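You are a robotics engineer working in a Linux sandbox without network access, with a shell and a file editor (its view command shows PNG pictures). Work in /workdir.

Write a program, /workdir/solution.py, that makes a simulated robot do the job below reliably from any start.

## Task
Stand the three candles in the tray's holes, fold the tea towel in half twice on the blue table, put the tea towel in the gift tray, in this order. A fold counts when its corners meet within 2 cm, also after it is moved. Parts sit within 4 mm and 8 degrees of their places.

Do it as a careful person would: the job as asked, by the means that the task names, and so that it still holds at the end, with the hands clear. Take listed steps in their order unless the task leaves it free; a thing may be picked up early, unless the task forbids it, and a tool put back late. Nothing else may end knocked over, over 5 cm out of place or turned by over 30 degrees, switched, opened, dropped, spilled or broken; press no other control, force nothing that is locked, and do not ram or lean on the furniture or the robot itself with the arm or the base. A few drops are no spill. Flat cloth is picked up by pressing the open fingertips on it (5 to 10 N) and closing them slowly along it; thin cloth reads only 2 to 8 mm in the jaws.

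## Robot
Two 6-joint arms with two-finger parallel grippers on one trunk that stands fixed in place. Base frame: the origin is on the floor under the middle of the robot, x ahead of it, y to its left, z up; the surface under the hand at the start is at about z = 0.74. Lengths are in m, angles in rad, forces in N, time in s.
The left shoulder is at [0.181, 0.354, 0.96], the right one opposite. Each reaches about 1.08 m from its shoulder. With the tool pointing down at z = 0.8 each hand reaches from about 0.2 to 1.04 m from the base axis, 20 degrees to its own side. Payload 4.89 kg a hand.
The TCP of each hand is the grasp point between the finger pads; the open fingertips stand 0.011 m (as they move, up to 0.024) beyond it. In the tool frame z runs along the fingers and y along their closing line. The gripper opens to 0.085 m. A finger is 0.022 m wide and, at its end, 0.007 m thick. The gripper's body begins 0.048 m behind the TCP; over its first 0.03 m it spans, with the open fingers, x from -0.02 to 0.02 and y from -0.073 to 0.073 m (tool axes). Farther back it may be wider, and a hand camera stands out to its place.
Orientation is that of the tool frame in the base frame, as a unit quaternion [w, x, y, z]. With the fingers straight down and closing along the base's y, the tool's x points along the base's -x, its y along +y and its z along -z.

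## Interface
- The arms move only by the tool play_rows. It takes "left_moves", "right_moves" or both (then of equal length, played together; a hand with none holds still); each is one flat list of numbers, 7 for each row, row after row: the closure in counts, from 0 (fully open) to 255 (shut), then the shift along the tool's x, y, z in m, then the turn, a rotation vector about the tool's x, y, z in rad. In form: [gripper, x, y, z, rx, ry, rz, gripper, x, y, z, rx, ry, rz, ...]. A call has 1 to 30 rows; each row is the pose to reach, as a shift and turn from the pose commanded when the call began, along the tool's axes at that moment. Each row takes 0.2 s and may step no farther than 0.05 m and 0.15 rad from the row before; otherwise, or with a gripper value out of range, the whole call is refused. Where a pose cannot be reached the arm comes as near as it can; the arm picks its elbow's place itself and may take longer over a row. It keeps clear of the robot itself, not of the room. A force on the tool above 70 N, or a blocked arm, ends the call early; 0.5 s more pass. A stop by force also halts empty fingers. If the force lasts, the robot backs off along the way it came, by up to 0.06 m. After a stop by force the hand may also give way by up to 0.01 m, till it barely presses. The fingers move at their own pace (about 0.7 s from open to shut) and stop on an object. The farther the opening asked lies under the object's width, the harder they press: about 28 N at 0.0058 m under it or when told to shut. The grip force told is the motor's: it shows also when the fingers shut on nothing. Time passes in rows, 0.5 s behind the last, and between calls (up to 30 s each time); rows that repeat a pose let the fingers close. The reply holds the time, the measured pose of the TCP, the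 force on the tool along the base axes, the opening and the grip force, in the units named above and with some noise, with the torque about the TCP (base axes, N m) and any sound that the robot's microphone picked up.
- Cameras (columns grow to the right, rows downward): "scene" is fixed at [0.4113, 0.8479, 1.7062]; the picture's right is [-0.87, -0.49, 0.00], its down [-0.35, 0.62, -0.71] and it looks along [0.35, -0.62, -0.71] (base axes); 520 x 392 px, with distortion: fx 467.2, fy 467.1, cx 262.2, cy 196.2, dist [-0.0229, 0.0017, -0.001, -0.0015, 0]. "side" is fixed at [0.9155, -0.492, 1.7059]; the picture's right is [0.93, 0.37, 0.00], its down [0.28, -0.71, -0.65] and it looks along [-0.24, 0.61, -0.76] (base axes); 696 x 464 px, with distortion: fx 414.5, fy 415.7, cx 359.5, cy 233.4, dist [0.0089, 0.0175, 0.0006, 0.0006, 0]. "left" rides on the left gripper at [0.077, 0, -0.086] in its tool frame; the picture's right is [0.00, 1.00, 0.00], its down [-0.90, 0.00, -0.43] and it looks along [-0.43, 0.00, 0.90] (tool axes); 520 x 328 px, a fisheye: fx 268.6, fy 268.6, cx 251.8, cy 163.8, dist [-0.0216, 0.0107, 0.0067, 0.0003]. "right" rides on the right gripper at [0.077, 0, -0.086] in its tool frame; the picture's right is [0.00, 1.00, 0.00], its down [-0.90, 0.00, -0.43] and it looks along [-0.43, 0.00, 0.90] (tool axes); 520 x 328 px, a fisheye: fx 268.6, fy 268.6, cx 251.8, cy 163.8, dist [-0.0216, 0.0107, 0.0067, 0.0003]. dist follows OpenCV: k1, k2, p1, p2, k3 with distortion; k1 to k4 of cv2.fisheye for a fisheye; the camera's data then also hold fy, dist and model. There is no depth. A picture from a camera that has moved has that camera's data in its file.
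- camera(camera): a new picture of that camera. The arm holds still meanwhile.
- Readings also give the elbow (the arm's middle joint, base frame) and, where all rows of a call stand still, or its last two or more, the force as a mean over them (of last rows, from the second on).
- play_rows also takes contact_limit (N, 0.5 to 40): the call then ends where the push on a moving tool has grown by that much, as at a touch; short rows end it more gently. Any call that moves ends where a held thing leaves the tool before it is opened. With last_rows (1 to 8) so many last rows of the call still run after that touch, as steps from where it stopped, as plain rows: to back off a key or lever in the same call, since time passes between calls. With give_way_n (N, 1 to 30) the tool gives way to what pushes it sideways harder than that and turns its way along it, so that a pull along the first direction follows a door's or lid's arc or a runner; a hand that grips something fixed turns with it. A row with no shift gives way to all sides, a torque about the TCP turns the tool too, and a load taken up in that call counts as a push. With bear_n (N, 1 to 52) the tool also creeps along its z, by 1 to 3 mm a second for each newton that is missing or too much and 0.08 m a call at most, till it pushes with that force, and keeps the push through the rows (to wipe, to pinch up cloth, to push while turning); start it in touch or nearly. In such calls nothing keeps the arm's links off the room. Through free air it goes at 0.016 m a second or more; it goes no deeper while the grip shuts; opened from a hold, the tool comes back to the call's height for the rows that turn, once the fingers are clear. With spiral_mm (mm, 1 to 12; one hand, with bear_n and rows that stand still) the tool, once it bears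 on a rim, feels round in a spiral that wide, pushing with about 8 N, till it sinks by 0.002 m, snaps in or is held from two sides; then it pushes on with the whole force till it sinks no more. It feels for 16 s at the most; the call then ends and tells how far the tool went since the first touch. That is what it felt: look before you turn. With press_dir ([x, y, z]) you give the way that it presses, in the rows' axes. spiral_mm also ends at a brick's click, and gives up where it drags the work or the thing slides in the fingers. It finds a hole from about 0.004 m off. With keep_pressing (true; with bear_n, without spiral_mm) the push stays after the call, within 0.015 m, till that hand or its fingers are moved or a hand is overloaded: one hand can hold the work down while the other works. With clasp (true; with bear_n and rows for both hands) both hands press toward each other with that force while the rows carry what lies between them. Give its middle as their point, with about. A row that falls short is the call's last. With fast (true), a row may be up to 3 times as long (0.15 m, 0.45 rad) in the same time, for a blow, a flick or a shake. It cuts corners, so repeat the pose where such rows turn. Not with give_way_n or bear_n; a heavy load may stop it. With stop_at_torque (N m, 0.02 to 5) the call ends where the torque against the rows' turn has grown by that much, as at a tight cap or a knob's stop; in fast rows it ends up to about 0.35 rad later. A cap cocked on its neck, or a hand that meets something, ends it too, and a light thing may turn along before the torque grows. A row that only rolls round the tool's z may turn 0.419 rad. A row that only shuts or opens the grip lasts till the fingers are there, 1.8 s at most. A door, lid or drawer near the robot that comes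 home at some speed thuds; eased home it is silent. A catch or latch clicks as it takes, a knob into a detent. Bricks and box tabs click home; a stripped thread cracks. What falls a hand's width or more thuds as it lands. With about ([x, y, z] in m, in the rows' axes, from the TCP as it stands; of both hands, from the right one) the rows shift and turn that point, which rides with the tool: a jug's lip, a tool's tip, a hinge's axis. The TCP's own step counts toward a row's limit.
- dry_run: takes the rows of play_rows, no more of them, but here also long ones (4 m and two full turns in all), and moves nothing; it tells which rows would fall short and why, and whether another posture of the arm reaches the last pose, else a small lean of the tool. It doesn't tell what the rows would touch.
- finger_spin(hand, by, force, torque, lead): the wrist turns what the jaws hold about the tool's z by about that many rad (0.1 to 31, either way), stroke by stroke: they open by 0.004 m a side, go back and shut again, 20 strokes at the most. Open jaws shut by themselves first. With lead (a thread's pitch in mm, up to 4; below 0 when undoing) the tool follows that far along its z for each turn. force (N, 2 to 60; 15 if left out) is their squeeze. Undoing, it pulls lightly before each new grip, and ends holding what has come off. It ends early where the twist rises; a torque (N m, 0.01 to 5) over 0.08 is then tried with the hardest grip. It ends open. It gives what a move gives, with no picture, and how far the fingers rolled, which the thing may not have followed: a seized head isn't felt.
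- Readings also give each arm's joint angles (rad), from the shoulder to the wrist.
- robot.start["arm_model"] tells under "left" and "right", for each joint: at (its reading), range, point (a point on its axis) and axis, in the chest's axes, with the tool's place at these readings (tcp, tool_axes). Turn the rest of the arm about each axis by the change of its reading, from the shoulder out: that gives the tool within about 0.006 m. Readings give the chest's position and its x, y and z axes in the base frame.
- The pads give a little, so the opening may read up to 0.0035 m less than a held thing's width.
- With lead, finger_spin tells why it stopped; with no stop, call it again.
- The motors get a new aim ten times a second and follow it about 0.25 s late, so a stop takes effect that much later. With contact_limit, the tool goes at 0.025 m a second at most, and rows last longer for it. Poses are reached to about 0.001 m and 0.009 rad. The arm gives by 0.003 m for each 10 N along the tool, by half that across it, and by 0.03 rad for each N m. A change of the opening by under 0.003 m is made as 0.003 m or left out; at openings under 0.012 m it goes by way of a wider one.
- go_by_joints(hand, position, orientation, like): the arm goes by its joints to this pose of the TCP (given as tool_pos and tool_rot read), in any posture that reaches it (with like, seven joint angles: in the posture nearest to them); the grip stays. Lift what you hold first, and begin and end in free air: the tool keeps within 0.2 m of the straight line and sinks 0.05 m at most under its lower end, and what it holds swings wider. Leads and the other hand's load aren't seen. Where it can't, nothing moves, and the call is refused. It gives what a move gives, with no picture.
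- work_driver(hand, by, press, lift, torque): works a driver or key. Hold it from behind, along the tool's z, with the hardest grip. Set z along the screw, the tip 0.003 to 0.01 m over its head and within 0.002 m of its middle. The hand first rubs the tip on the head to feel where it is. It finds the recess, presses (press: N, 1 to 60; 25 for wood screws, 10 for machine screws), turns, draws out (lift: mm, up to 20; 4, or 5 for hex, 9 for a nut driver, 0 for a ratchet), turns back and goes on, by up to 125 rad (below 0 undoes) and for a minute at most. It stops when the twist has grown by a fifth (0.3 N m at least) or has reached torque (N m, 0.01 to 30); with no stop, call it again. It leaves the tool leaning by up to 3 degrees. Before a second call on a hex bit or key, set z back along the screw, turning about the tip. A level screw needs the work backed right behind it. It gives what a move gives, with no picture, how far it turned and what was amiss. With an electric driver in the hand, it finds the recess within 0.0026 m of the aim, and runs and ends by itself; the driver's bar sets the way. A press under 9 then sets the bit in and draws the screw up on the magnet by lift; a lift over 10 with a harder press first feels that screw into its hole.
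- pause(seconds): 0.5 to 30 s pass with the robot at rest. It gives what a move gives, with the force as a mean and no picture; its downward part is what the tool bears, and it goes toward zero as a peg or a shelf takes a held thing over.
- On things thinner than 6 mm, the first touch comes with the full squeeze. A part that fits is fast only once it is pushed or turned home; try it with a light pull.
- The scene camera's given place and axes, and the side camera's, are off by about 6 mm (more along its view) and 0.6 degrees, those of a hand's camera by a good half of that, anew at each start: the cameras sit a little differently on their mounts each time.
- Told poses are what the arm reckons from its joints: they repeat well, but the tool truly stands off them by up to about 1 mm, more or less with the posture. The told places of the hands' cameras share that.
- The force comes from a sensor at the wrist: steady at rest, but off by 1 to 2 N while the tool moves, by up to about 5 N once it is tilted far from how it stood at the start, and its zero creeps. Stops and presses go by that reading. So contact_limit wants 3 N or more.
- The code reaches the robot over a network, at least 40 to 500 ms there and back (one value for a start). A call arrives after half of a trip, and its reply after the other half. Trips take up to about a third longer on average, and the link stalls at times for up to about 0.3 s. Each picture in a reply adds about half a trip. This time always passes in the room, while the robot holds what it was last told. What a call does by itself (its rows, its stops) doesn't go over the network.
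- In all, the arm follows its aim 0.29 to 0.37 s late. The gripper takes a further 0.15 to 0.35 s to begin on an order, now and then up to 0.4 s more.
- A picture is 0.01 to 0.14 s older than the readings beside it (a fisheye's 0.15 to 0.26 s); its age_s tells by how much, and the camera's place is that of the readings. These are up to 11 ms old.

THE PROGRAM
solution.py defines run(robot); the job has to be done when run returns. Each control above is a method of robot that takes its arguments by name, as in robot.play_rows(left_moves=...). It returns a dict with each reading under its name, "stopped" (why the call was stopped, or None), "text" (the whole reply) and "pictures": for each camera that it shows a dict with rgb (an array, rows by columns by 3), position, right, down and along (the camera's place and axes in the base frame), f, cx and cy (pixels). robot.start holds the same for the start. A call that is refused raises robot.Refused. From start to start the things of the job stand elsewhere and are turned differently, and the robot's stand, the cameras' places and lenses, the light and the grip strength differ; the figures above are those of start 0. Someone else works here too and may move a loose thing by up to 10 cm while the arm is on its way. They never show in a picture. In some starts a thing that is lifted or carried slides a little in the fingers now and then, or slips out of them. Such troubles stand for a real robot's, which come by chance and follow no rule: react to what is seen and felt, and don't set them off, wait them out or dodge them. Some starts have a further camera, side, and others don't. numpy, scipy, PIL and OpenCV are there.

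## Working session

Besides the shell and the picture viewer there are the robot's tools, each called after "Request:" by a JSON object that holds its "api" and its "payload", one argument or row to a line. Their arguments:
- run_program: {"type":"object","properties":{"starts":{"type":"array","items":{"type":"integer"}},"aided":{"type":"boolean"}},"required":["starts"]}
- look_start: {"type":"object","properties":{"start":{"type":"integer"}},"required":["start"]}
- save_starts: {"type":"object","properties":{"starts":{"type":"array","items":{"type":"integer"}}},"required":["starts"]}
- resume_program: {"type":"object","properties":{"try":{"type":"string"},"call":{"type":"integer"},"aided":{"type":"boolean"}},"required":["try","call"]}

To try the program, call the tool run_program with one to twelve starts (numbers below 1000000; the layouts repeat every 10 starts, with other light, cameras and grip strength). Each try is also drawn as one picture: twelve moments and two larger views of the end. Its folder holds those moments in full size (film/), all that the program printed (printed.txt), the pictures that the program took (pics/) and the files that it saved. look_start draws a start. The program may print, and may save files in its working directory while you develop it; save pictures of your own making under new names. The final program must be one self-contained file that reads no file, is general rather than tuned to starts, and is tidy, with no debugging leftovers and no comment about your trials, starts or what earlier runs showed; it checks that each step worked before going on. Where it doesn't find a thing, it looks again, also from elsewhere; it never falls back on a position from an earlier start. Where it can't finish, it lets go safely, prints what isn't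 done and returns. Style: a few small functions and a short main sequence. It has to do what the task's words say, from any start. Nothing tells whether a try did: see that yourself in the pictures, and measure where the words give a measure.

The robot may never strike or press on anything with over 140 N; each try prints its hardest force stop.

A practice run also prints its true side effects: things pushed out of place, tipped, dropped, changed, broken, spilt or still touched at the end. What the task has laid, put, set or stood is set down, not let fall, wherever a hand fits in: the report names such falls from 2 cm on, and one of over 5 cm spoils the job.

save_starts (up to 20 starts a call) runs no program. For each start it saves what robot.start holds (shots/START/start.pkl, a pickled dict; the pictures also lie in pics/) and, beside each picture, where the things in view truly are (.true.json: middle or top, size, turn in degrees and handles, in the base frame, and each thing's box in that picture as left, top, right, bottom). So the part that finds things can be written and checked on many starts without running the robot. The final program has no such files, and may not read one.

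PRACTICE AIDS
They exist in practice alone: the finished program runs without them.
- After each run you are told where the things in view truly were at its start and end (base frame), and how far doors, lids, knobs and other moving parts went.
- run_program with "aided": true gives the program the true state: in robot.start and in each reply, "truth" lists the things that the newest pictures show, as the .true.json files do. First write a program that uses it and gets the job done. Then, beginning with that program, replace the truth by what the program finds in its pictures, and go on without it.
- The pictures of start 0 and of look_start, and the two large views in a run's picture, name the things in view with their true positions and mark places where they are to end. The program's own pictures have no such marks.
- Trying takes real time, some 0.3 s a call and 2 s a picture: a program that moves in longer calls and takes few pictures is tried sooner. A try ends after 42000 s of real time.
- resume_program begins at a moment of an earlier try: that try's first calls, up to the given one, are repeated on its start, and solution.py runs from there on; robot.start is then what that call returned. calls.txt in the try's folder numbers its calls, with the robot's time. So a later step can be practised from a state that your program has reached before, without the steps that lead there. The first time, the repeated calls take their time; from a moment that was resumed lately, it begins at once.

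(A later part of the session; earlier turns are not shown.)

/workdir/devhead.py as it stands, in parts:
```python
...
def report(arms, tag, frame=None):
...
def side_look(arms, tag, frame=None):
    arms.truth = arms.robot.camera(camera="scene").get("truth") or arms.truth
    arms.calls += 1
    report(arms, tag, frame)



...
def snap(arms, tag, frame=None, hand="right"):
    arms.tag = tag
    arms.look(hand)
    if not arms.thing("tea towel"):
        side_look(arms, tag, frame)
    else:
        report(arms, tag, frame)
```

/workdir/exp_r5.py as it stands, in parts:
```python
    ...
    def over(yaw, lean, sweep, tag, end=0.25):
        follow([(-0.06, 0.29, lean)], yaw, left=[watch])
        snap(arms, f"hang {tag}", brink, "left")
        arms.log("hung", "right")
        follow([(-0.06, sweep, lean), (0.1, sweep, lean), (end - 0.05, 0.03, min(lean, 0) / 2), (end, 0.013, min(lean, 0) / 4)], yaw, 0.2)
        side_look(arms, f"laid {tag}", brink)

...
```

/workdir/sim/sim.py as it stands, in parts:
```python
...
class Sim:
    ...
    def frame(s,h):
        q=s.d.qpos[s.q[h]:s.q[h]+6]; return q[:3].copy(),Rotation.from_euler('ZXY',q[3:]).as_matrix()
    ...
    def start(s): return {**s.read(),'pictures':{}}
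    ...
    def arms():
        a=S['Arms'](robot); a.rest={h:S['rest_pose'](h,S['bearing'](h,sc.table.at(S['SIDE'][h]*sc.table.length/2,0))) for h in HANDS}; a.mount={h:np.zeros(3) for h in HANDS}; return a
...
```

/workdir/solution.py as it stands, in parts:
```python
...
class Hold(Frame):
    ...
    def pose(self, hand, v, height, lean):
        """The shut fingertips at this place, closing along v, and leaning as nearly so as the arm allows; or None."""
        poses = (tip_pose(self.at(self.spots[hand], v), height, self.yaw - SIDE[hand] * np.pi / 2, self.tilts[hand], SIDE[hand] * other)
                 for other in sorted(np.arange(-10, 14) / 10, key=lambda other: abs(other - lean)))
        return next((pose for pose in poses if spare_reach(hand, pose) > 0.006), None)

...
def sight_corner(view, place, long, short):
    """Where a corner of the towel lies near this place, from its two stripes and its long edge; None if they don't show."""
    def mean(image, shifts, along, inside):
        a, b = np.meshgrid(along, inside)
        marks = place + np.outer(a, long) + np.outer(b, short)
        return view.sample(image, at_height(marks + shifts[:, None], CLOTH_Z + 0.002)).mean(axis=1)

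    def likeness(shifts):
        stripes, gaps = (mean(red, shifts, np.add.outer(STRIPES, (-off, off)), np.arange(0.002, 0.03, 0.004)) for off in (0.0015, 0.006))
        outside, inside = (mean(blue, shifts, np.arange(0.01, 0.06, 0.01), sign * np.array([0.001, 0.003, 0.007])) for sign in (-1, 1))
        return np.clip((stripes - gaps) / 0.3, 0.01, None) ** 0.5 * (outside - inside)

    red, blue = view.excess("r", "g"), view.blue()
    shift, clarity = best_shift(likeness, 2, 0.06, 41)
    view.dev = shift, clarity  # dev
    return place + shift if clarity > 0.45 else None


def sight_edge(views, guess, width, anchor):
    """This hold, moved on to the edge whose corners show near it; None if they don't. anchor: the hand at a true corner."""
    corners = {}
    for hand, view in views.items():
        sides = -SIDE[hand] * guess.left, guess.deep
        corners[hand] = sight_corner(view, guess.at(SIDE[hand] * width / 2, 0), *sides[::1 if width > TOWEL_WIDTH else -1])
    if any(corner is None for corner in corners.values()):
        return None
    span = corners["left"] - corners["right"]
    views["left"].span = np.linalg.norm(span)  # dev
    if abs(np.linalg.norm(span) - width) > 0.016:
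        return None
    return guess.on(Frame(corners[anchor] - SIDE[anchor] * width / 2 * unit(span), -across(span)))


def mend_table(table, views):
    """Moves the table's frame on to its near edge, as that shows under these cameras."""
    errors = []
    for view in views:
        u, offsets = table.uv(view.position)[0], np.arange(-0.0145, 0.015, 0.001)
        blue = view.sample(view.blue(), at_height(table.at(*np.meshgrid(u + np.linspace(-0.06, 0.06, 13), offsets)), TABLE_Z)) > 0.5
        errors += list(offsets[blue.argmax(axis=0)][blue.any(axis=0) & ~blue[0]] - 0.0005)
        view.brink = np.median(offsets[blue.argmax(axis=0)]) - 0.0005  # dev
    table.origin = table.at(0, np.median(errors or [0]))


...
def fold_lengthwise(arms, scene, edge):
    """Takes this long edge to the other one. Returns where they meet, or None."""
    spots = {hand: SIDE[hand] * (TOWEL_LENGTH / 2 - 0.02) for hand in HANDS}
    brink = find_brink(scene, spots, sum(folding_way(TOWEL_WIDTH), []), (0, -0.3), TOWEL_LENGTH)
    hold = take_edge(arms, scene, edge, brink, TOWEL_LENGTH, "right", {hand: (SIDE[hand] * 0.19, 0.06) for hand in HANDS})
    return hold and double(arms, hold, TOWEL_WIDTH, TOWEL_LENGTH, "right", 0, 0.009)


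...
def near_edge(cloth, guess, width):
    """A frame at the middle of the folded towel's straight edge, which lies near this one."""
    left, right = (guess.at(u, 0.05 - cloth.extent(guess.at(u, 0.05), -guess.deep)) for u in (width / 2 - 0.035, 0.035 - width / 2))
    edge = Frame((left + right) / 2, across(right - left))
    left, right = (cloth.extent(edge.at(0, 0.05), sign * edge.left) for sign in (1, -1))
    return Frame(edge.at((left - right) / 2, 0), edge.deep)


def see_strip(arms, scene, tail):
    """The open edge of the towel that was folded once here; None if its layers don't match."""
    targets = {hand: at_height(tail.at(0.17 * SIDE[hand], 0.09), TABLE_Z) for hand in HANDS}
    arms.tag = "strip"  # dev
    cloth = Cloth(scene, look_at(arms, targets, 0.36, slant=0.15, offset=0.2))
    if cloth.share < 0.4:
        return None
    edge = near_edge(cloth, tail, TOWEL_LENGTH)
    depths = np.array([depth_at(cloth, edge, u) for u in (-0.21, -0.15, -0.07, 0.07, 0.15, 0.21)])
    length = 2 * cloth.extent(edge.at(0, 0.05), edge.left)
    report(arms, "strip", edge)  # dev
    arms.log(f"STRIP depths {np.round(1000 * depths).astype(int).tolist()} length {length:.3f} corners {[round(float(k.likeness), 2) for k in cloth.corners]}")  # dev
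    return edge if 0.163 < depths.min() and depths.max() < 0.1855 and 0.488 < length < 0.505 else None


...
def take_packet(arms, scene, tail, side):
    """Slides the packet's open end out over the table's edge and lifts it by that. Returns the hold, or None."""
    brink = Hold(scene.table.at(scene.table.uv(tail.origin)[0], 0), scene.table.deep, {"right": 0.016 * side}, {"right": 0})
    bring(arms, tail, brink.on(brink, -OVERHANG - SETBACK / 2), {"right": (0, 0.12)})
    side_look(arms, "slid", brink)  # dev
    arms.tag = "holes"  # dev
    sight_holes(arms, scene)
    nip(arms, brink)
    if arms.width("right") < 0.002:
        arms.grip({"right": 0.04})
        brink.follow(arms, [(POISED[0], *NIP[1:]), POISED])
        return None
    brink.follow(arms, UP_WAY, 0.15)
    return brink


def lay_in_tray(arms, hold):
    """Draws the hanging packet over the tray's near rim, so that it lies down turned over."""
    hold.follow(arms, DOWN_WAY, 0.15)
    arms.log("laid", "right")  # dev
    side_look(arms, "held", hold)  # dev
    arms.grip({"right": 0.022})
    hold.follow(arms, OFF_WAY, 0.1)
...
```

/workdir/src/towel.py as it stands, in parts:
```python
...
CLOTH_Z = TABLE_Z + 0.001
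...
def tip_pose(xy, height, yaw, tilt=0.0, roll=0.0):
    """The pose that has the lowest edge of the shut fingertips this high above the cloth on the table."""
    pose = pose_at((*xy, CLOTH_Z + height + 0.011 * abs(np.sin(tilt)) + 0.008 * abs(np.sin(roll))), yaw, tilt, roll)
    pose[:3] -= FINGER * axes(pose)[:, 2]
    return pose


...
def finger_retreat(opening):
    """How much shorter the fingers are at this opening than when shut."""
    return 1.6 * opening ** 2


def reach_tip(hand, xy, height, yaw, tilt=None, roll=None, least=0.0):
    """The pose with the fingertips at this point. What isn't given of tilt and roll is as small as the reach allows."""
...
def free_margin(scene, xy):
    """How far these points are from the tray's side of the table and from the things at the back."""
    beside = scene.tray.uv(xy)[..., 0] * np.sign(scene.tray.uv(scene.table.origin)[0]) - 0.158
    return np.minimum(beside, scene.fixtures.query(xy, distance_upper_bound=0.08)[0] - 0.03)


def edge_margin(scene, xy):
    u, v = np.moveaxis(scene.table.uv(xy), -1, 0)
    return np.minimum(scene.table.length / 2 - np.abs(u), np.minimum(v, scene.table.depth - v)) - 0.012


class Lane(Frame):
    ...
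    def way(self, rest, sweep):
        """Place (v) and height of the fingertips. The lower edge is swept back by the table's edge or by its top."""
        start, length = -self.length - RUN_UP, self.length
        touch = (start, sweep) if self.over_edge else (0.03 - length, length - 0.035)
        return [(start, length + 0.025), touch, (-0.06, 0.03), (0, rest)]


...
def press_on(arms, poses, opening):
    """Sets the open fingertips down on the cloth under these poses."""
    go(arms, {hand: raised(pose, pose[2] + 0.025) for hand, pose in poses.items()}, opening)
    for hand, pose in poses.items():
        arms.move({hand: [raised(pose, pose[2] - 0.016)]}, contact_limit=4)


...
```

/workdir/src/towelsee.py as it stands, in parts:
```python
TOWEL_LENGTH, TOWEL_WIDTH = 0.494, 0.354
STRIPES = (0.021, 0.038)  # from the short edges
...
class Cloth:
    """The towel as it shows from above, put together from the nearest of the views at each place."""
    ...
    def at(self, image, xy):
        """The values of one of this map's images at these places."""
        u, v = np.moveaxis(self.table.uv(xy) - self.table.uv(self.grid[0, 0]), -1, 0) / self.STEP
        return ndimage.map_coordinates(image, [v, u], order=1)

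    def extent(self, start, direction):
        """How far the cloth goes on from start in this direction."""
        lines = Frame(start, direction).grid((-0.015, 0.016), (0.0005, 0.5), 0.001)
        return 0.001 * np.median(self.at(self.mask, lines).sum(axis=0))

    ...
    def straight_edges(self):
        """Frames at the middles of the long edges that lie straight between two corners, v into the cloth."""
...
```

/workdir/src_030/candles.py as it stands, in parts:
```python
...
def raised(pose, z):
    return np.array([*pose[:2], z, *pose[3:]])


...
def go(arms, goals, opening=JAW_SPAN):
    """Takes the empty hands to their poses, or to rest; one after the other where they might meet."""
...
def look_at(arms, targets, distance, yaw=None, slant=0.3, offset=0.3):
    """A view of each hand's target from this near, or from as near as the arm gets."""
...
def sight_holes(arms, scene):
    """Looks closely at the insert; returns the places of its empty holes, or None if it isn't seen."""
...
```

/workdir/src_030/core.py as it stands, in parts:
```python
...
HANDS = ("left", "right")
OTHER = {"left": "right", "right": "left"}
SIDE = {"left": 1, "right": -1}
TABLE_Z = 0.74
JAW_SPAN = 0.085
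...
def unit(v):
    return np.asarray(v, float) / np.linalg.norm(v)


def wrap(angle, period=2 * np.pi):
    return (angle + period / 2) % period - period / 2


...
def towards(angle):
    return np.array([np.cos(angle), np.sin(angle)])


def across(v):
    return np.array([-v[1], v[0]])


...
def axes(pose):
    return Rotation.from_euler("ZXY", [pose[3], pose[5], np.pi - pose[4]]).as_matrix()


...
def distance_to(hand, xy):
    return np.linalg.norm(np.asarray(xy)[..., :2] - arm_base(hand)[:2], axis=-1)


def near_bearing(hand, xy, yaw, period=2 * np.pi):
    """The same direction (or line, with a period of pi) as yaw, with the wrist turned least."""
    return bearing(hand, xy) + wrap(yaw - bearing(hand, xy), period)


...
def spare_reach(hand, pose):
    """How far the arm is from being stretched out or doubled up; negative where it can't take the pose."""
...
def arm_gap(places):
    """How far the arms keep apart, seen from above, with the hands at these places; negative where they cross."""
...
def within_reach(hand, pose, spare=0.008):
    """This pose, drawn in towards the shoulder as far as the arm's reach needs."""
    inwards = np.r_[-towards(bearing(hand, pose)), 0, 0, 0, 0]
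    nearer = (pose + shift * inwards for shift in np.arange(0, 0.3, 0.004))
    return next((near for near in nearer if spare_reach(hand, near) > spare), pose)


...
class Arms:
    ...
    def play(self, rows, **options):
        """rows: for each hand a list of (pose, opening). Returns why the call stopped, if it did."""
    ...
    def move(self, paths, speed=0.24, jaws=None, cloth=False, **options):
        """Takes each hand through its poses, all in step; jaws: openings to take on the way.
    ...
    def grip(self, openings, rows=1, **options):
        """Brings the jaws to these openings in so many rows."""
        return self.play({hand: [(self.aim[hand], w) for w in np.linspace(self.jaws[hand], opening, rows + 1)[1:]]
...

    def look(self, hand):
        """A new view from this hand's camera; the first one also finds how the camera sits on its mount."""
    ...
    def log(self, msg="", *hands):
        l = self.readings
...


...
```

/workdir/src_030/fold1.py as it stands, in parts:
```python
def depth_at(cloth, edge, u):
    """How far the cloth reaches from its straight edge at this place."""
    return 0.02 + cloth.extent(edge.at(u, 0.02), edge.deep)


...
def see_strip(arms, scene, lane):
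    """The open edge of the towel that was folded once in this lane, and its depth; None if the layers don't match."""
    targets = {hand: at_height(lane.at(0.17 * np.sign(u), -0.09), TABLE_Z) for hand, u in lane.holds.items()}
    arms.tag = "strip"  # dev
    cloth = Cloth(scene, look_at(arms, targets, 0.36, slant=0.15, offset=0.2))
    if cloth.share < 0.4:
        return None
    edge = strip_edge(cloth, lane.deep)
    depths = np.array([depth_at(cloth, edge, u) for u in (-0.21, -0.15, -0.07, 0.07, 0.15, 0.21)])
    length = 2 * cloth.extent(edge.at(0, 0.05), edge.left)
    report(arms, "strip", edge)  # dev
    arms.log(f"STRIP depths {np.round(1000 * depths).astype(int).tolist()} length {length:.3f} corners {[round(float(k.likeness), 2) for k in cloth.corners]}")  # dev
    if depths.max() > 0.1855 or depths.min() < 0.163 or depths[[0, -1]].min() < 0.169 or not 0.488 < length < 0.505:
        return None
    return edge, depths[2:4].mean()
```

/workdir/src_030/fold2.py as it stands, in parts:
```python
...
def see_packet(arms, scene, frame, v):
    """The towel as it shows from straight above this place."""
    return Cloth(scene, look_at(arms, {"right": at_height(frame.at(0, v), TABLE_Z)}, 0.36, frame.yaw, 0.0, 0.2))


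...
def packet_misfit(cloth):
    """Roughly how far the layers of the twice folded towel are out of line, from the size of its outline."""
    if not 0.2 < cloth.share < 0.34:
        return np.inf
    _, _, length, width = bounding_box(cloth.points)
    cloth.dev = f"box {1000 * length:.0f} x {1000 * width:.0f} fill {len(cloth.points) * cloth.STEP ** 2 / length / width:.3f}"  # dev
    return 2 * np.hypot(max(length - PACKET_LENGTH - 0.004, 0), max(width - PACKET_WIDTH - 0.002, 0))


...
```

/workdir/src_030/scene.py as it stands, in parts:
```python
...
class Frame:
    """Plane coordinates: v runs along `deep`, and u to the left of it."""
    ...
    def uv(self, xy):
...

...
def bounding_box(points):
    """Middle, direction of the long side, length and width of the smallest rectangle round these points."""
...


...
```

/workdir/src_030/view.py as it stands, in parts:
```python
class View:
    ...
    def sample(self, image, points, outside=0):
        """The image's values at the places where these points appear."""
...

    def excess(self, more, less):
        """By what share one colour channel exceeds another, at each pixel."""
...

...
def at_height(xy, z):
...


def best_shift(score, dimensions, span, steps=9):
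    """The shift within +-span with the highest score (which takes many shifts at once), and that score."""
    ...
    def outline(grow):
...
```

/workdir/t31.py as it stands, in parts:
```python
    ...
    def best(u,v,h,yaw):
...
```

View /workdir/pics/m.png

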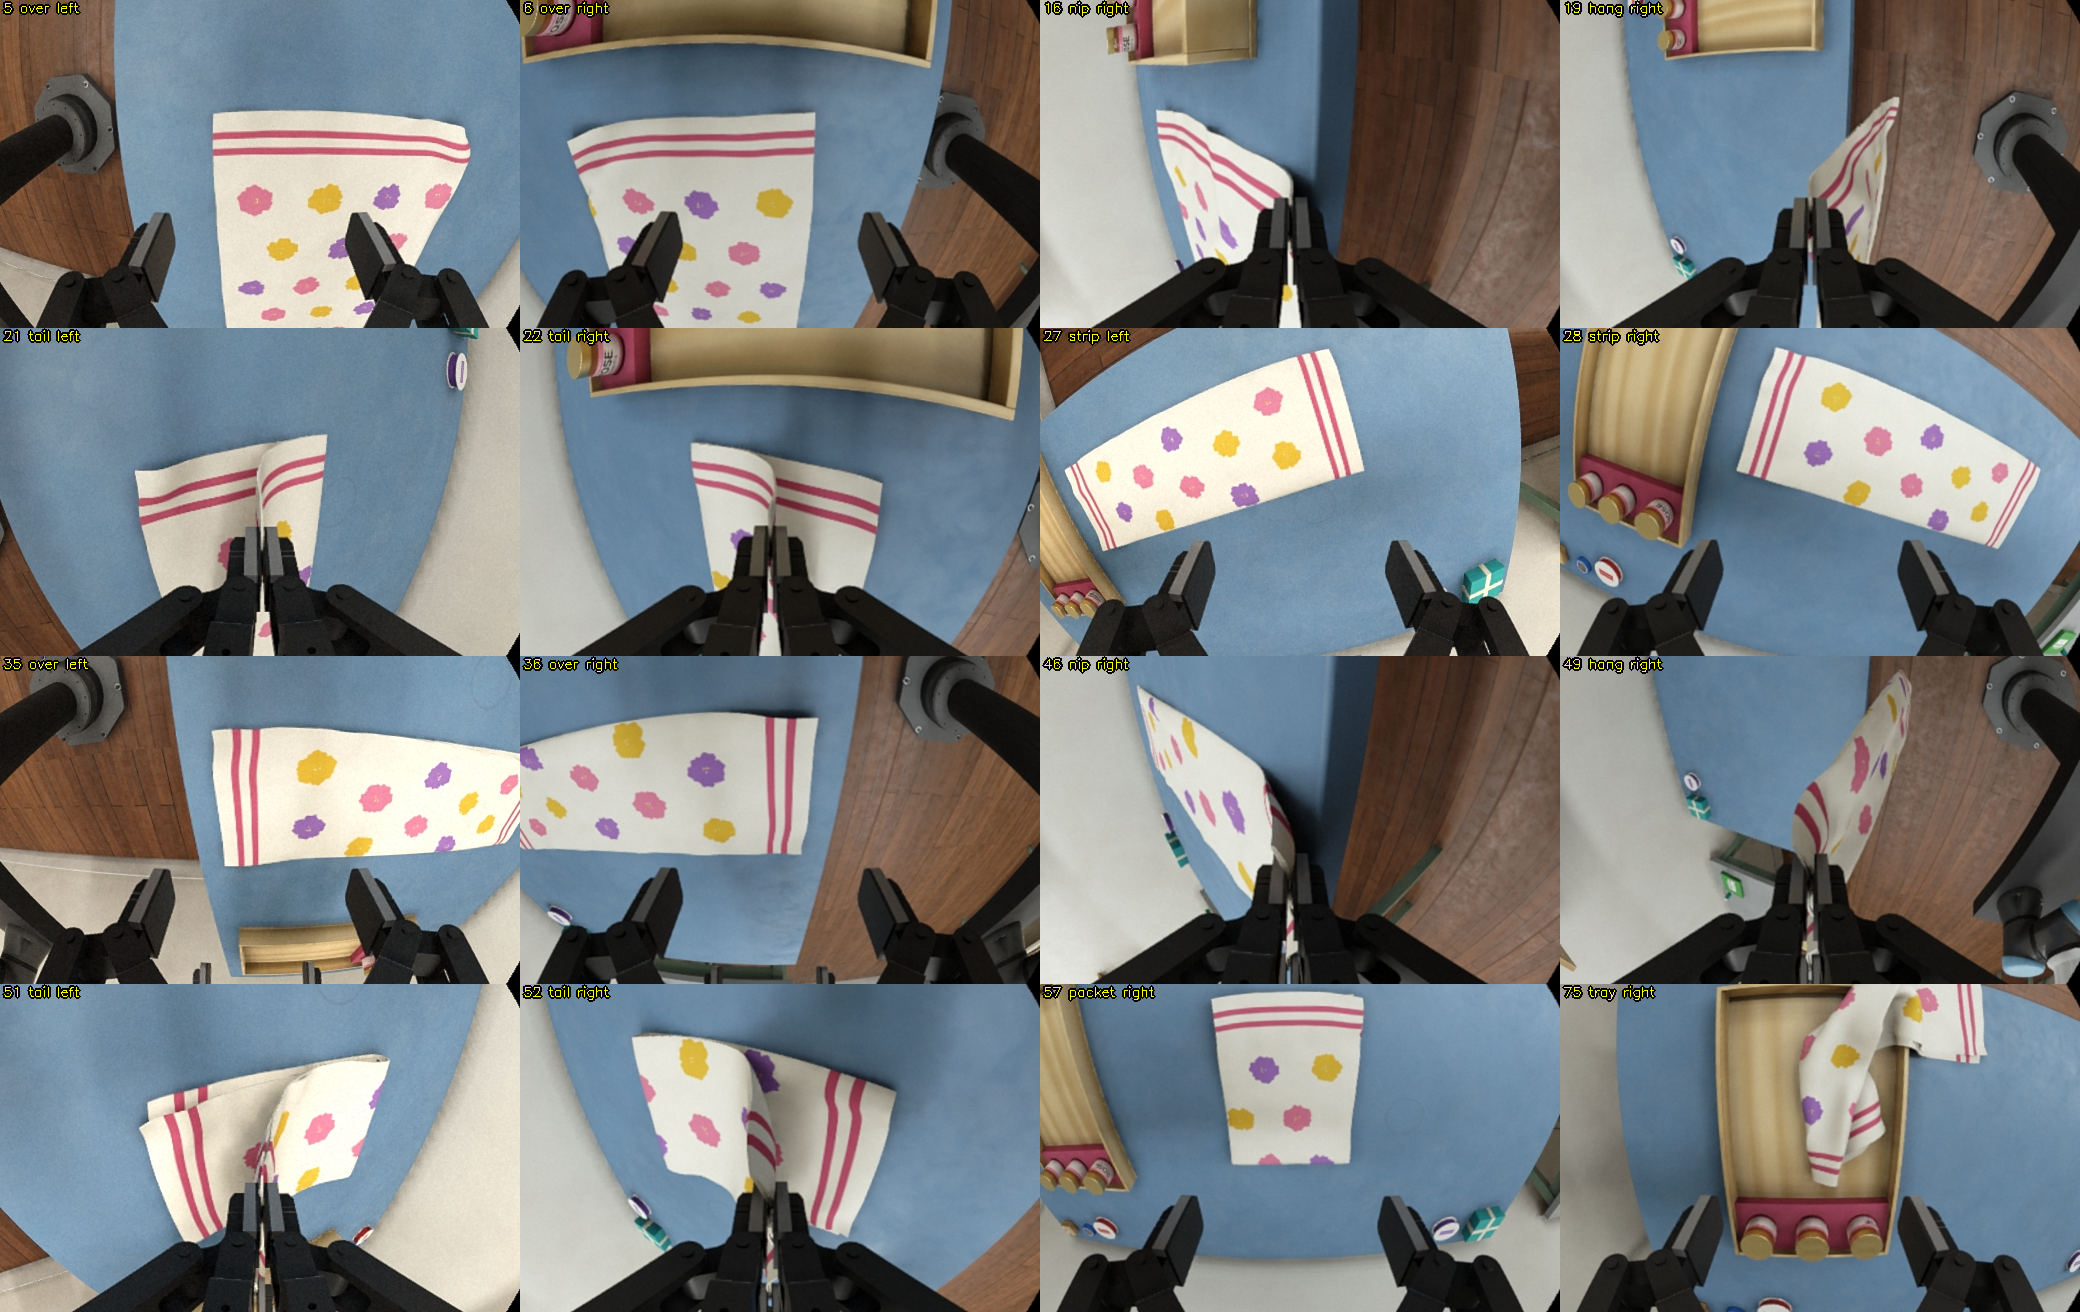

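View /workdir/runs/034_start127/film.png

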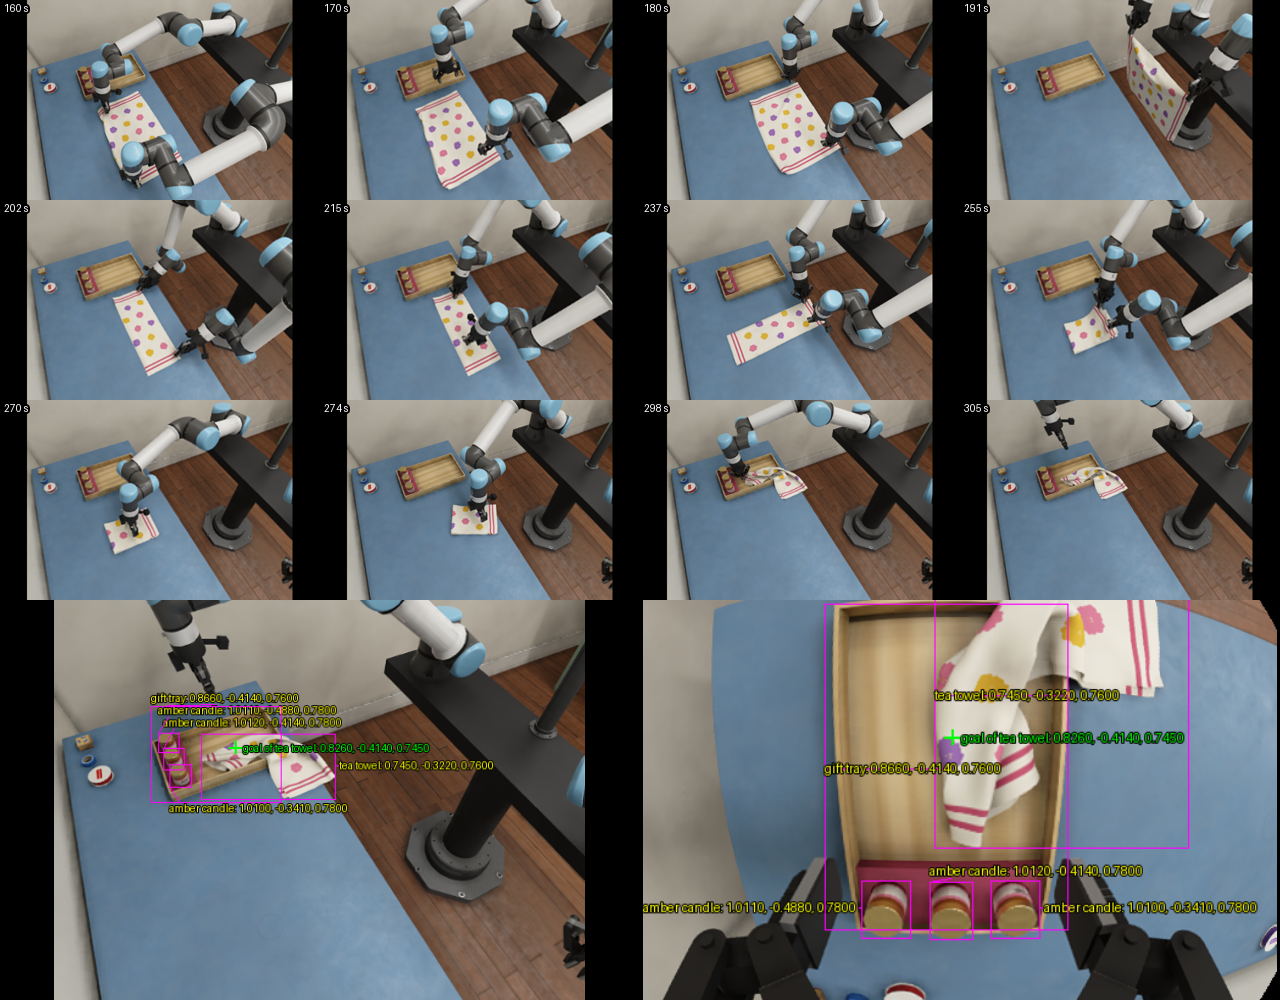

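```bash
cd /workdir; cp -r src src_034
cat > src/fold.py <<'EOF'


PACKET_LENGTH, PACKET_WIDTH = TOWEL_LENGTH / 2, TOWEL_WIDTH / 2
OVERHANG = 0.018  # how far an edge of the cloth juts out beyond the table's when it is taken: more would hang down
INSET = 0.03  # how far inside the table's edge it is brought before that
TAIL = 0.3  # about where the trailing edge comes to lie, as a share of the length that is folded
SKEW = 0.005  # the first fold is made this much askew: its inner layer is left too long by the second
SETBACK = 0.008  # the second fold is made this much short: its upper half creeps forward when the packet is turned over
LAYER = 0.0009  # what each layer adds to the opening of the shut jaws

# Places of the fingertips: v, height, and lean towards v; from an edge of the cloth, the last two ways in the tray's frame.
OVERLOOK, PRESSING, POISED, NIP = (0.04, 0.13, 0), (0.055, 0.002, 0), (-0.06, 0.11, 0.5), (0.002, 0.002, 0.9)
UP_WAY = [(0, 0.03, 0.9), (0.09, 0.2, 0.9), (0.09, 0.31, 0.7)]
DOWN_WAY = [(-0.3, 0.31, 0.5), (-0.41, 0.31, 0.5), (-0.41, 0.225, 0.5), (-0.3, 0.19, 0.3), (-0.2, 0.11, 0.1), (-0.12, 0.04, 0),
            (-0.095, 0.017, -0.1)]
OFF_WAY = [(-0.085, 0.03, -0.05), (-0.085, 0.1, 0)]


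class Hold(Frame):
    """A frame at an edge of the cloth, v into it. spots: the u of each hand; tilt: how far it points towards the other."""

    def __init__(self, frame, spots, tilt=0.0):
        super().__init__(frame.origin, frame.deep)
        self.spots, self.tilt = spots, tilt

    def on(self, frame, v=0.0):
        return Hold(Frame(frame.at(0, v), frame.deep), self.spots, self.tilt)

    def pose(self, hand, v, height, lean):
        """The shut fingertips at this place, closing along v, and leaning as nearly so as the arm allows; or None."""
        place, yaw = self.at(self.spots[hand], v), self.yaw - SIDE[hand] * np.pi / 2
        leans = sorted(np.arange(-10, 14) / 10, key=lambda other: abs(other - lean))
        poses = (tip_pose(place, height, yaw, self.tilt, SIDE[hand] * other) for other in leans)
        return next((pose for pose in poses if spare_reach(hand, pose) > 0.006), None)

    def reaches(self, *point):
        return all(self.pose(hand, *point) is not None for hand in self.spots)

    def poses(self, v, height, lean):
        """Those of all hands, drawn in as far as either arm needs."""
        for nearer in np.arange(v, v - 0.2, -0.005):
            if self.reaches(nearer, height, lean):
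                return {hand: self.pose(hand, nearer, height, lean) for hand in self.spots}
        raise Stuck

    def follow(self, arms, way, speed=0.2):
        stages = [self.poses(*point) for point in way]
        arms.move({hand: [stage[hand] for stage in stages] for hand in self.spots}, speed, cloth=True)


def folding_way(length, over_edge=True):
    """Outwards with the hanging cloth till more than half of it lies, and back low towards its trailing edge.
    That is swept back by the table's edge, or else by its top."""
    free, tail, far = length - 0.017, TAIL * length, 0.835 * length
    sweep = ([(-0.06, 0.7 * free, 0.6), (0.45 * free, 0.7 * free, 0.9)] if over_edge
             else [(tail - 0.1, free + 0.025, 0.6), (tail + 0.03, free - 0.02, 0.9)])
    return [*sweep, (0.62 * length, 0.8 * free, 0.9), (far, 0.55 * free, 0.9), (far, 0.37 * free, 0.9), (tail + 0.105, 0.055, 0.3)]


def best_hold(scene, holds, way, width, covered):
    """The hold whose way the arms follow best, of those that have room for cloth this wide over this range of v."""
    def roomy(hold):
        place = hold.at(*np.meshgrid(np.linspace(-width / 2, width / 2, 5), np.linspace(*covered, 5)))
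        return min(free_margin(scene, place).min(), edge_margin(scene, place).min()) > 0.01

    def strain(hold):
        poses = [(hand, hold.pose(hand, *point), point[2]) for point in way for hand in HANDS]
        return (sum(2 if pose is None else (SIDE[hand] * pose[5] - lean) ** 2 for hand, pose, lean in poses)
                + max(distance_to(hand, hold.at(spot, 0.3)) for hand, spot in hold.spots.items()))

    return min(list(filter(roomy, holds)) or holds, key=strain)


def find_brink(scene, length, width, spots, tilt):
    """The hold on the table's near edge for folding cloth of this size."""
    holds = [Hold(Frame(scene.table.at(u, 0), scene.table.deep), spots, tilt) for u in np.arange(-0.4, 0.41, 0.02)]
    return best_hold(scene, holds, [NIP] * 3 + folding_way(length), width, (0.03, 0.4))


def find_bed(scene, brink, length, width):
    """The hold from which the cloth is laid: the brink, or one aslant where an arm doesn't reach far enough from there."""
    if brink.reaches(0.74 * length, 0.37 * length, 0.9):
        return brink
    holds = [brink.on(Frame(brink.at(u, v), towards(brink.yaw + turn)), -TAIL * length)
             for u in np.arange(-0.2, 0.11, 0.05) for v in (0.13, 0.16) for turn in (-1.2, -1, -0.8, 0.8, 1, 1.2)]
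    return best_hold(scene, holds, folding_way(length, False), width, (TAIL * length - 0.03, 0.85 * length))


def between(start, goal):
    """Frames that lead from one to the other."""
    turn = wrap(goal.yaw - start.yaw)
    return [Frame(start.origin + share * (goal.origin - start.origin), towards(start.yaw + share * turn))
            for share in np.linspace(0, 1, 2 + int(8 * abs(turn)))]


def slide(arms, way):
    """Presses the shut fingertips on the cloth at the way's first poses and draws it along the table through the others."""
    press_on(arms, way[0], 0)
    down = {hand: np.r_[0, 0, arms.aim[hand][2] - pose[2] - 0.001, 0, 0, 0] for hand, pose in way[0].items()}
    arms.move({hand: [poses[hand] + down[hand] for poses in (*way, way[-1])] for hand in down}, 0.12)
    arms.log("slid", *down)  # dev
    arms.move({hand: [within_reach(hand, raised(arms.aim[hand], arms.aim[hand][2] + 0.04))] for hand in down})


def draw_to(arms, edge, goal):
    """Slides the cloth by this edge till that lies at the goal."""
    slide(arms, [goal.on(frame).poses(*PRESSING) for frame in between(edge, goal)])


def turn_strip(arms, end, goal, far_hand):
    """Swings the strip round by both its ends till this one lies at the goal."""
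    u = -0.03 * SIDE[far_hand]
    far = next((v for v in np.arange(0.44, 0.26, -0.02) if distance_to(far_hand, goal.at(u, v)) < 1.08), 0.26)
    spots = {far_hand: (u, far), OTHER[far_hand]: (-u, PRESSING[0])}
    slide(arms, [{hand: reach_tip(hand, frame.at(*spot), PRESSING[1], near_bearing(hand, goal.origin, goal.yaw) + wrap(frame.yaw - goal.yaw), least=0.45)
                  for hand, spot in spots.items()} for frame in between(end, goal)])


def sight_corner(view, place, long, short):
    """Where a corner of the towel lies near this place, from its two stripes and its long edge; None if they don't show."""
    def mean(image, shifts, along, inside):
        a, b = np.meshgrid(along, inside)
        marks = place + np.outer(a, long) + np.outer(b, short)
        return view.sample(image, at_height(marks + shifts[:, None], CLOTH_Z + 0.002)).mean(axis=1)

    def likeness(shifts):
        stripes, gaps = (mean(red, shifts, np.add.outer(STRIPES, (-off, off)), np.arange(0.002, 0.03, 0.004)) for off in (0.0015, 0.006))
        outside, inside = (mean(blue, shifts, np.arange(0.01, 0.06, 0.01), sign * np.array([0.001, 0.003, 0.007])) for sign in (-1, 1))
        return np.clip((stripes - gaps) / 0.3, 0.01, None) ** 0.5 * (outside - inside)

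    red, blue = view.excess("r", "g"), view.blue()
    shift, clarity = best_shift(likeness, 2, 0.06, 41)
    view.dev = np.round(1000 * shift @ np.array([long, short]).T).astype(int).tolist(), round(float(clarity), 2)  # dev
    return place + shift if clarity > 0.4 else None


def sight_edge(views, guess, width, anchor):
    """This hold, moved on to the edge whose corners show near it; None if they don't. anchor: the hand at a true corner."""
    corners = {}
    for hand, view in views.items():
        sides = -SIDE[hand] * guess.left, guess.deep
        corners[hand] = sight_corner(view, guess.at(SIDE[hand] * width / 2, 0), *sides[::1 if width > TOWEL_WIDTH else -1])
    if any(corner is None for corner in corners.values()):
        return None
    span = corners["left"] - corners["right"]
    views["left"].span = np.linalg.norm(span)  # dev
    if abs(np.linalg.norm(span) - width) > 0.018:
        return None
    return guess.on(Frame(corners[anchor] - SIDE[anchor] * width / 2 * unit(span), -across(span)))


def mend_table(table, views):
    """Moves the table's frame on to its near edge, as that shows under these cameras."""
    errors = []
    for view in views:
        u, offsets = table.uv(view.position)[0], np.arange(-0.0145, 0.015, 0.001)
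        blue = view.sample(view.blue(), at_height(table.at(*np.meshgrid(u + np.linspace(-0.06, 0.06, 13), offsets)), TABLE_Z)) > 0.5
        errors += list(offsets[blue.argmax(axis=0)][blue.any(axis=0) & ~blue[0]] - 0.0005)
    table.origin = table.at(0, np.median(errors or [0]))


def nip(arms, brink):
    """Brings the lower fingers up under the jutting edge and shuts the upper ones on it. Returns how many layers each hand has."""
    def pose(hand, opening, back=0.0, down=0.0):
        shut = brink.poses(NIP[0] - back, NIP[1] - down, NIP[2])[hand]
        tool = axes(shut)
        return shut + np.r_[tool @ (0, np.sign(tool[2, 1]) * opening / 2, finger_retreat(opening)), 0, 0, 0]

    go(arms, brink.poses(*POISED))
    arms.move({hand: [pose(hand, JAW_SPAN, *off) for off in ((0.045, 0.036), (0.006, 0.036), (0.006, 0.036), (0.006, 0.005))] for hand in brink.spots})
    arms.play({hand: [(pose(hand, share * JAW_SPAN, 0.006 * share, 0.005 * share), max(share - 0.2, 0.2) * JAW_SPAN) for share in (1, 0.8, 0.6, 0.4, 0.2, 0)]
               + [(pose(hand, 0), 0)] * 2 for hand in brink.spots})
    arms.log("nipped " + " ".join(f"{arms.readings[hand + '_grip_force']:.0f}N" for hand in brink.spots), *brink.spots)  # dev
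    return [round((arms.width(hand) - 0.0006) / LAYER) for hand in brink.spots]


def withdraw(arms, hold, v, height):
    """Opens the fingers a little and draws them back off the edge that they hold at this place."""
    arms.grip(dict.fromkeys(hold.spots, 0.016), 2)
    hold.follow(arms, [(v - 0.04, height + 0.002, 0.9), (v - 0.05, 0.06, 0.8)], 0.1)


def jut_out(arms, scene, edge, brink, width, anchor):
    """Looks closely at this edge and slides it out over the table's. Returns the hold there, or None."""
    go(arms, brink.on(edge).poses(*OVERLOOK))
    arms.tag = "over"  # dev
    views = {hand: arms.look(hand) for hand in HANDS}
    mend_table(scene.table, views.values())
    brink = brink.on(brink, brink.uv(scene.table.origin)[1])
    guess = edge  # dev
    edge = sight_edge(views, brink.on(edge), width, anchor)
    report(arms, f"over {[v.dev for v in views.values()]} span {getattr(views['left'], 'span', 0):.3f} table {1000 * brink.uv(views['left'].position)[1]:.0f}", edge or guess)  # dev
    if edge:
        draw_to(arms, edge, brink.on(brink, -OVERHANG))
    return edge and brink


def lay_half(arms, scene, brink, length, width, anchor):
    """Lifts the cloth till it hangs and lays its lower half down. Returns the hold at the trailing edge, and whether that was seen."""
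    bed, free = find_bed(scene, brink, length, width), length - 0.017
    guess = bed.on(bed, TAIL * length)
    brink.follow(arms, [(-0.012, 0.05, 0.9), (-0.04, 0.6 * free, 0.6)], 0.24)
    for attempt in range(2):
        if attempt:
            guess.follow(arms, [(0.05, 0.6 * free, 0.6), (0, free + 0.02, 0.4)], 0.24)
        brink.follow(arms, [(-0.08, free + 0.02, 0.4)], 0.24)
        snap(arms, "hang", brink)  # dev
        bed.follow(arms, folding_way(length, bed is brink))
        arms.tag = "tail"  # dev
        views = {hand: arms.look(hand) for hand in HANDS}
        tail = sight_edge(views, guess, width, anchor)
        report(arms, f"tail {[v.dev for v in views.values()]} span {getattr(views['left'], 'span', 0):.3f} bed {np.degrees(bed.yaw - brink.yaw):.0f}", tail or guess)  # dev
        if tail:
            return tail, True
    return guess, False


def set_down(arms, place, height):
    """Lays the held edge down at this place."""
    bite = OVERHANG + NIP[0]
    place.follow(arms, [(bite + 0.035, height + 0.012, 0.8), (bite, height, 0.9)], 0.12)
    arms.log("placed", *HANDS)  # dev
    withdraw(arms, place, bite, height)


def long_brink(scene):
    return find_brink(scene, TOWEL_WIDTH, TOWEL_LENGTH, {hand: SIDE[hand] * (TOWEL_LENGTH / 2 - 0.02) for hand in HANDS}, 0)


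def short_brink(scene):
    """The hold for the second fold, and the hand that has the corners in it: the one that reaches out over the table best."""
    brinks = {anchor: find_brink(scene, TOWEL_LENGTH, PACKET_WIDTH + 0.1, {
        hand: SIDE[hand] * (PACKET_WIDTH / 2 - (0.018 if hand == anchor else 0.034)) for hand in HANDS}, 0.3) for anchor in HANDS}
    anchor = min(HANDS, key=lambda hand: distance_to(hand, brinks[hand].at(0, 0.34)))
    return brinks[anchor], anchor


def depth_at(cloth, edge, u):
    """How far the cloth reaches from its straight edge at this place."""
    return 0.02 + cloth.extent(edge.at(u, 0.02), edge.deep)


def handy_edge(scene, cloth, brink):
    """The straight long edge of the open towel that the hands can best slide to the brink, or None."""
    def handy(edge):
        places = {hand: edge.at(u, PRESSING[0]) for hand, u in brink.spots.items()}
        return (edge.deep @ brink.deep > -0.2 and depth_at(cloth, edge, 0) > 0.2 and brink.on(edge).reaches(*PRESSING)
                and arm_gap(places) > 0.2 and all(free_margin(scene, place) > -0.02 for place in places.values()))

    return max(filter(handy, cloth.straight_edges()), key=lambda edge: edge.deep @ brink.deep, default=None)


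def fold_lengthwise(arms, scene, edge, brink, anchor):
    """Takes this long edge to the other one. Returns where they meet, or None."""
    if edge.deep @ brink.deep < 0.97 or not 0.02 < brink.uv(edge.origin)[1] < 0.15:
        draw_to(arms, edge, brink.on(brink, INSET))
        edge = brink.on(brink, INSET)
    if not (brink := jut_out(arms, scene, edge, brink, TOWEL_LENGTH, "right")):
        return None
    layers = nip(arms, brink)
    tail, seen = lay_half(arms, scene, brink, TOWEL_WIDTH, TOWEL_LENGTH, "right")
    if not seen or max(layers) > 1:
        set_down(arms, tail.on(tail, 0.07), 0.009)
        return None
    skew = SKEW * SIDE[anchor]
    set_down(arms, tail.on(Frame(tail.at(skew, 0), tail.deep - skew / PACKET_WIDTH * tail.left)), 0.009)
    return tail


def near_edge(cloth, guess, width):
    """A frame at the middle of the folded towel's straight edge, which lies near this one."""
    left, right = (guess.at(u, 0.05 - cloth.extent(guess.at(u, 0.05), -guess.deep)) for u in (width / 2 - 0.035, 0.035 - width / 2))
    edge = Frame((left + right) / 2, across(right - left))
    left, right = (cloth.extent(edge.at(0, 0.05), sign * edge.left) for sign in (1, -1))
    return Frame(edge.at((left - right) / 2, 0), edge.deep)


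def see_strip(arms, scene, tail):
    """The open edge of the towel that was folded once here; None if its layers don't match."""
    targets = {hand: at_height(tail.at(0.17 * SIDE[hand], 0.09), TABLE_Z) for hand in HANDS}
    arms.tag = "strip"  # dev
    cloth = Cloth(scene, look_at(arms, targets, 0.36, slant=0.15, offset=0.2))
    if cloth.share < 0.4:
        return None
    edge = near_edge(cloth, tail, TOWEL_LENGTH)
    depths = np.array([depth_at(cloth, edge, u) for u in (-0.21, -0.15, -0.07, 0.07, 0.15, 0.21)])
    length = 2 * cloth.extent(edge.at(0, 0.05), edge.left)
    report(arms, "strip", tail)  # dev
    arms.log(f"STRIP depths {np.round(1000 * depths).astype(int).tolist()} length {length:.3f} corners {[round(float(k.likeness), 2) for k in cloth.corners]}")  # dev
    return edge if 0.165 < depths.min() and depths.max() < 0.187 and 0.488 < length < 0.508 else None


def fold_across(arms, scene, strip, brink, anchor):
    """Turns one end of the strip to the table's edge and takes it to the other end. Returns where they meet, or None."""
    end = Frame(strip.at(-SIDE[anchor] * TOWEL_LENGTH / 2, PACKET_WIDTH / 2), SIDE[anchor] * strip.left)
    turn_strip(arms, end, brink.on(brink, INSET), anchor)
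    if not (brink := jut_out(arms, scene, brink.on(brink, INSET), brink, PACKET_WIDTH, anchor)):
        return None
    nip(arms, brink)
    tail, seen = lay_half(arms, scene, brink, TOWEL_LENGTH, PACKET_WIDTH, anchor)
    set_down(arms, tail.on(tail, SETBACK if seen else 0.07), 0.012)
    return tail if seen else None


def see_packet(arms, scene, frame, v):
    """The towel as it shows from straight above this place."""
    return Cloth(scene, look_at(arms, {"right": at_height(frame.at(0, v), TABLE_Z)}, 0.36, frame.yaw, 0.0, 0.2))


def packet_misfit(cloth):
    """Roughly how far the layers of the twice folded towel are out of line, from the size of its outline."""
    if not 0.2 < cloth.share < 0.34:
        return np.inf
    _, _, length, width = bounding_box(cloth.points)
    cloth.dev = f"box {1000 * length:.0f} x {1000 * width:.0f} fill {len(cloth.points) * cloth.STEP ** 2 / length / width:.3f}"  # dev
    return 2 * np.hypot(max(length - PACKET_LENGTH - 0.004, 0), max(width - PACKET_WIDTH - 0.002, 0))


def take_packet(arms, scene, end, brink, anchor):
    """Slides the packet's open end out over the table's edge and lifts it by that. Returns the hold, or None."""
    brink = brink.on(brink, brink.uv(scene.table.origin)[1])
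    draw_to(arms, end, brink.on(brink, -OVERHANG - 0.009))
    side_look(arms, "slid", brink)  # dev
    arms.tag = "holes"  # dev
    sight_holes(arms, scene)
    hold = Hold(brink, {"right": 0.016 * SIDE[anchor]})
    if nip(arms, hold)[0] < 3:
        withdraw(arms, hold, *NIP[:2])
        return None
    hold.follow(arms, UP_WAY, 0.15)
    return hold


def lay_in_tray(arms, hold):
    """Draws the hanging packet over the tray's near rim, so that it lies down turned over."""
    hold.follow(arms, DOWN_WAY, 0.15)
    arms.log("laid", "right")  # dev
    side_look(arms, "held", hold)  # dev
    arms.grip({"right": 0.022})
    hold.follow(arms, OFF_WAY, 0.1)
EOF
grep -h -o "pinched.*" runs/030_start12*/log.txt | grep -o "w=0.00[0-9]*" | sort | uniq -c; grep -h -o "^#[0-9]* \[[^]]*\] lifted.*" runs/030_start1*/log.txt | grep -o "w=0.00[0-9]*" | sort | uniq -c
```

```text
      2 w=0.0000
      2 w=0.0020
      1 w=0.0023
      9 w=0.0024
      4 w=0.0025
     13 w=0.0027
     12 w=0.0028
     14 w=0.0029
      3 w=0.0031
     28 w=0.0032
      2 w=0.0033
      8 w=0.0035
     15 w=0.0036
      1 w=0.0037
      2 w=0.0039
     24 w=0.0040
      1 w=0.0041
      7 w=0.0044
      4 w=0.0045
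      2 w=0.0047
      3 w=0.0048
      5 w=0.0051
      3 w=0.0052
      1 w=0.0053
      1 w=0.0055
      1 w=0.0056
      3 w=0.0060
      1 w=0.0061
      1 w=0.0063
      8 w=0.0064
      5 w=0.0065
      2 w=0.0067
      4 w=0.0068
      1 w=0.0069
      1 w=0.0071
      2 w=0.0072
      4 w=0.0075
      2 w=0.0076
      2 w=0.0077
      3 w=0.0080
      1 w=0.0081
      2 w=0.0083
      2 w=0.0084
      1 w=0.0087
      4 w=0.0088
      2 w=0.0092
      1 w=0.0095
      3 w=0.0099
      4 w=0.0000
      3 w=0.0020
     11 w=0.0022
      2 w=0.0023
     22 w=0.0024
      8 w=0.0025
     18 w=0.0027
     20 w=0.0028
     26 w=0.0029
     15 w=0.0030
      6 w=0.0031
     48 w=0.0032
      9 w=0.0033
      5 w=0.0035
     19 w=0.0036
      6 w=0.0037
     12 w=0.0040
      4 w=0.0041
      7 w=0.0044
      6 w=0.0045
      3 w=0.0047
      5 w=0.0048
      2 w=0.0051
      2 w=0.0052
      1 w=0.0055
      3 w=0.0059
      1 w=0.0060
      2 w=0.0061
      1 w=0.0063
      1 w=0.0064
      1 w=0.0068
      1 w=0.0069
      1 w=0.0072
      1 w=0.0075
      1 w=0.0077
      1 w=0.0080
      2 w=0.0088
      1 w=0.0092
      1 w=0.0095
      3 w=0.0096
```

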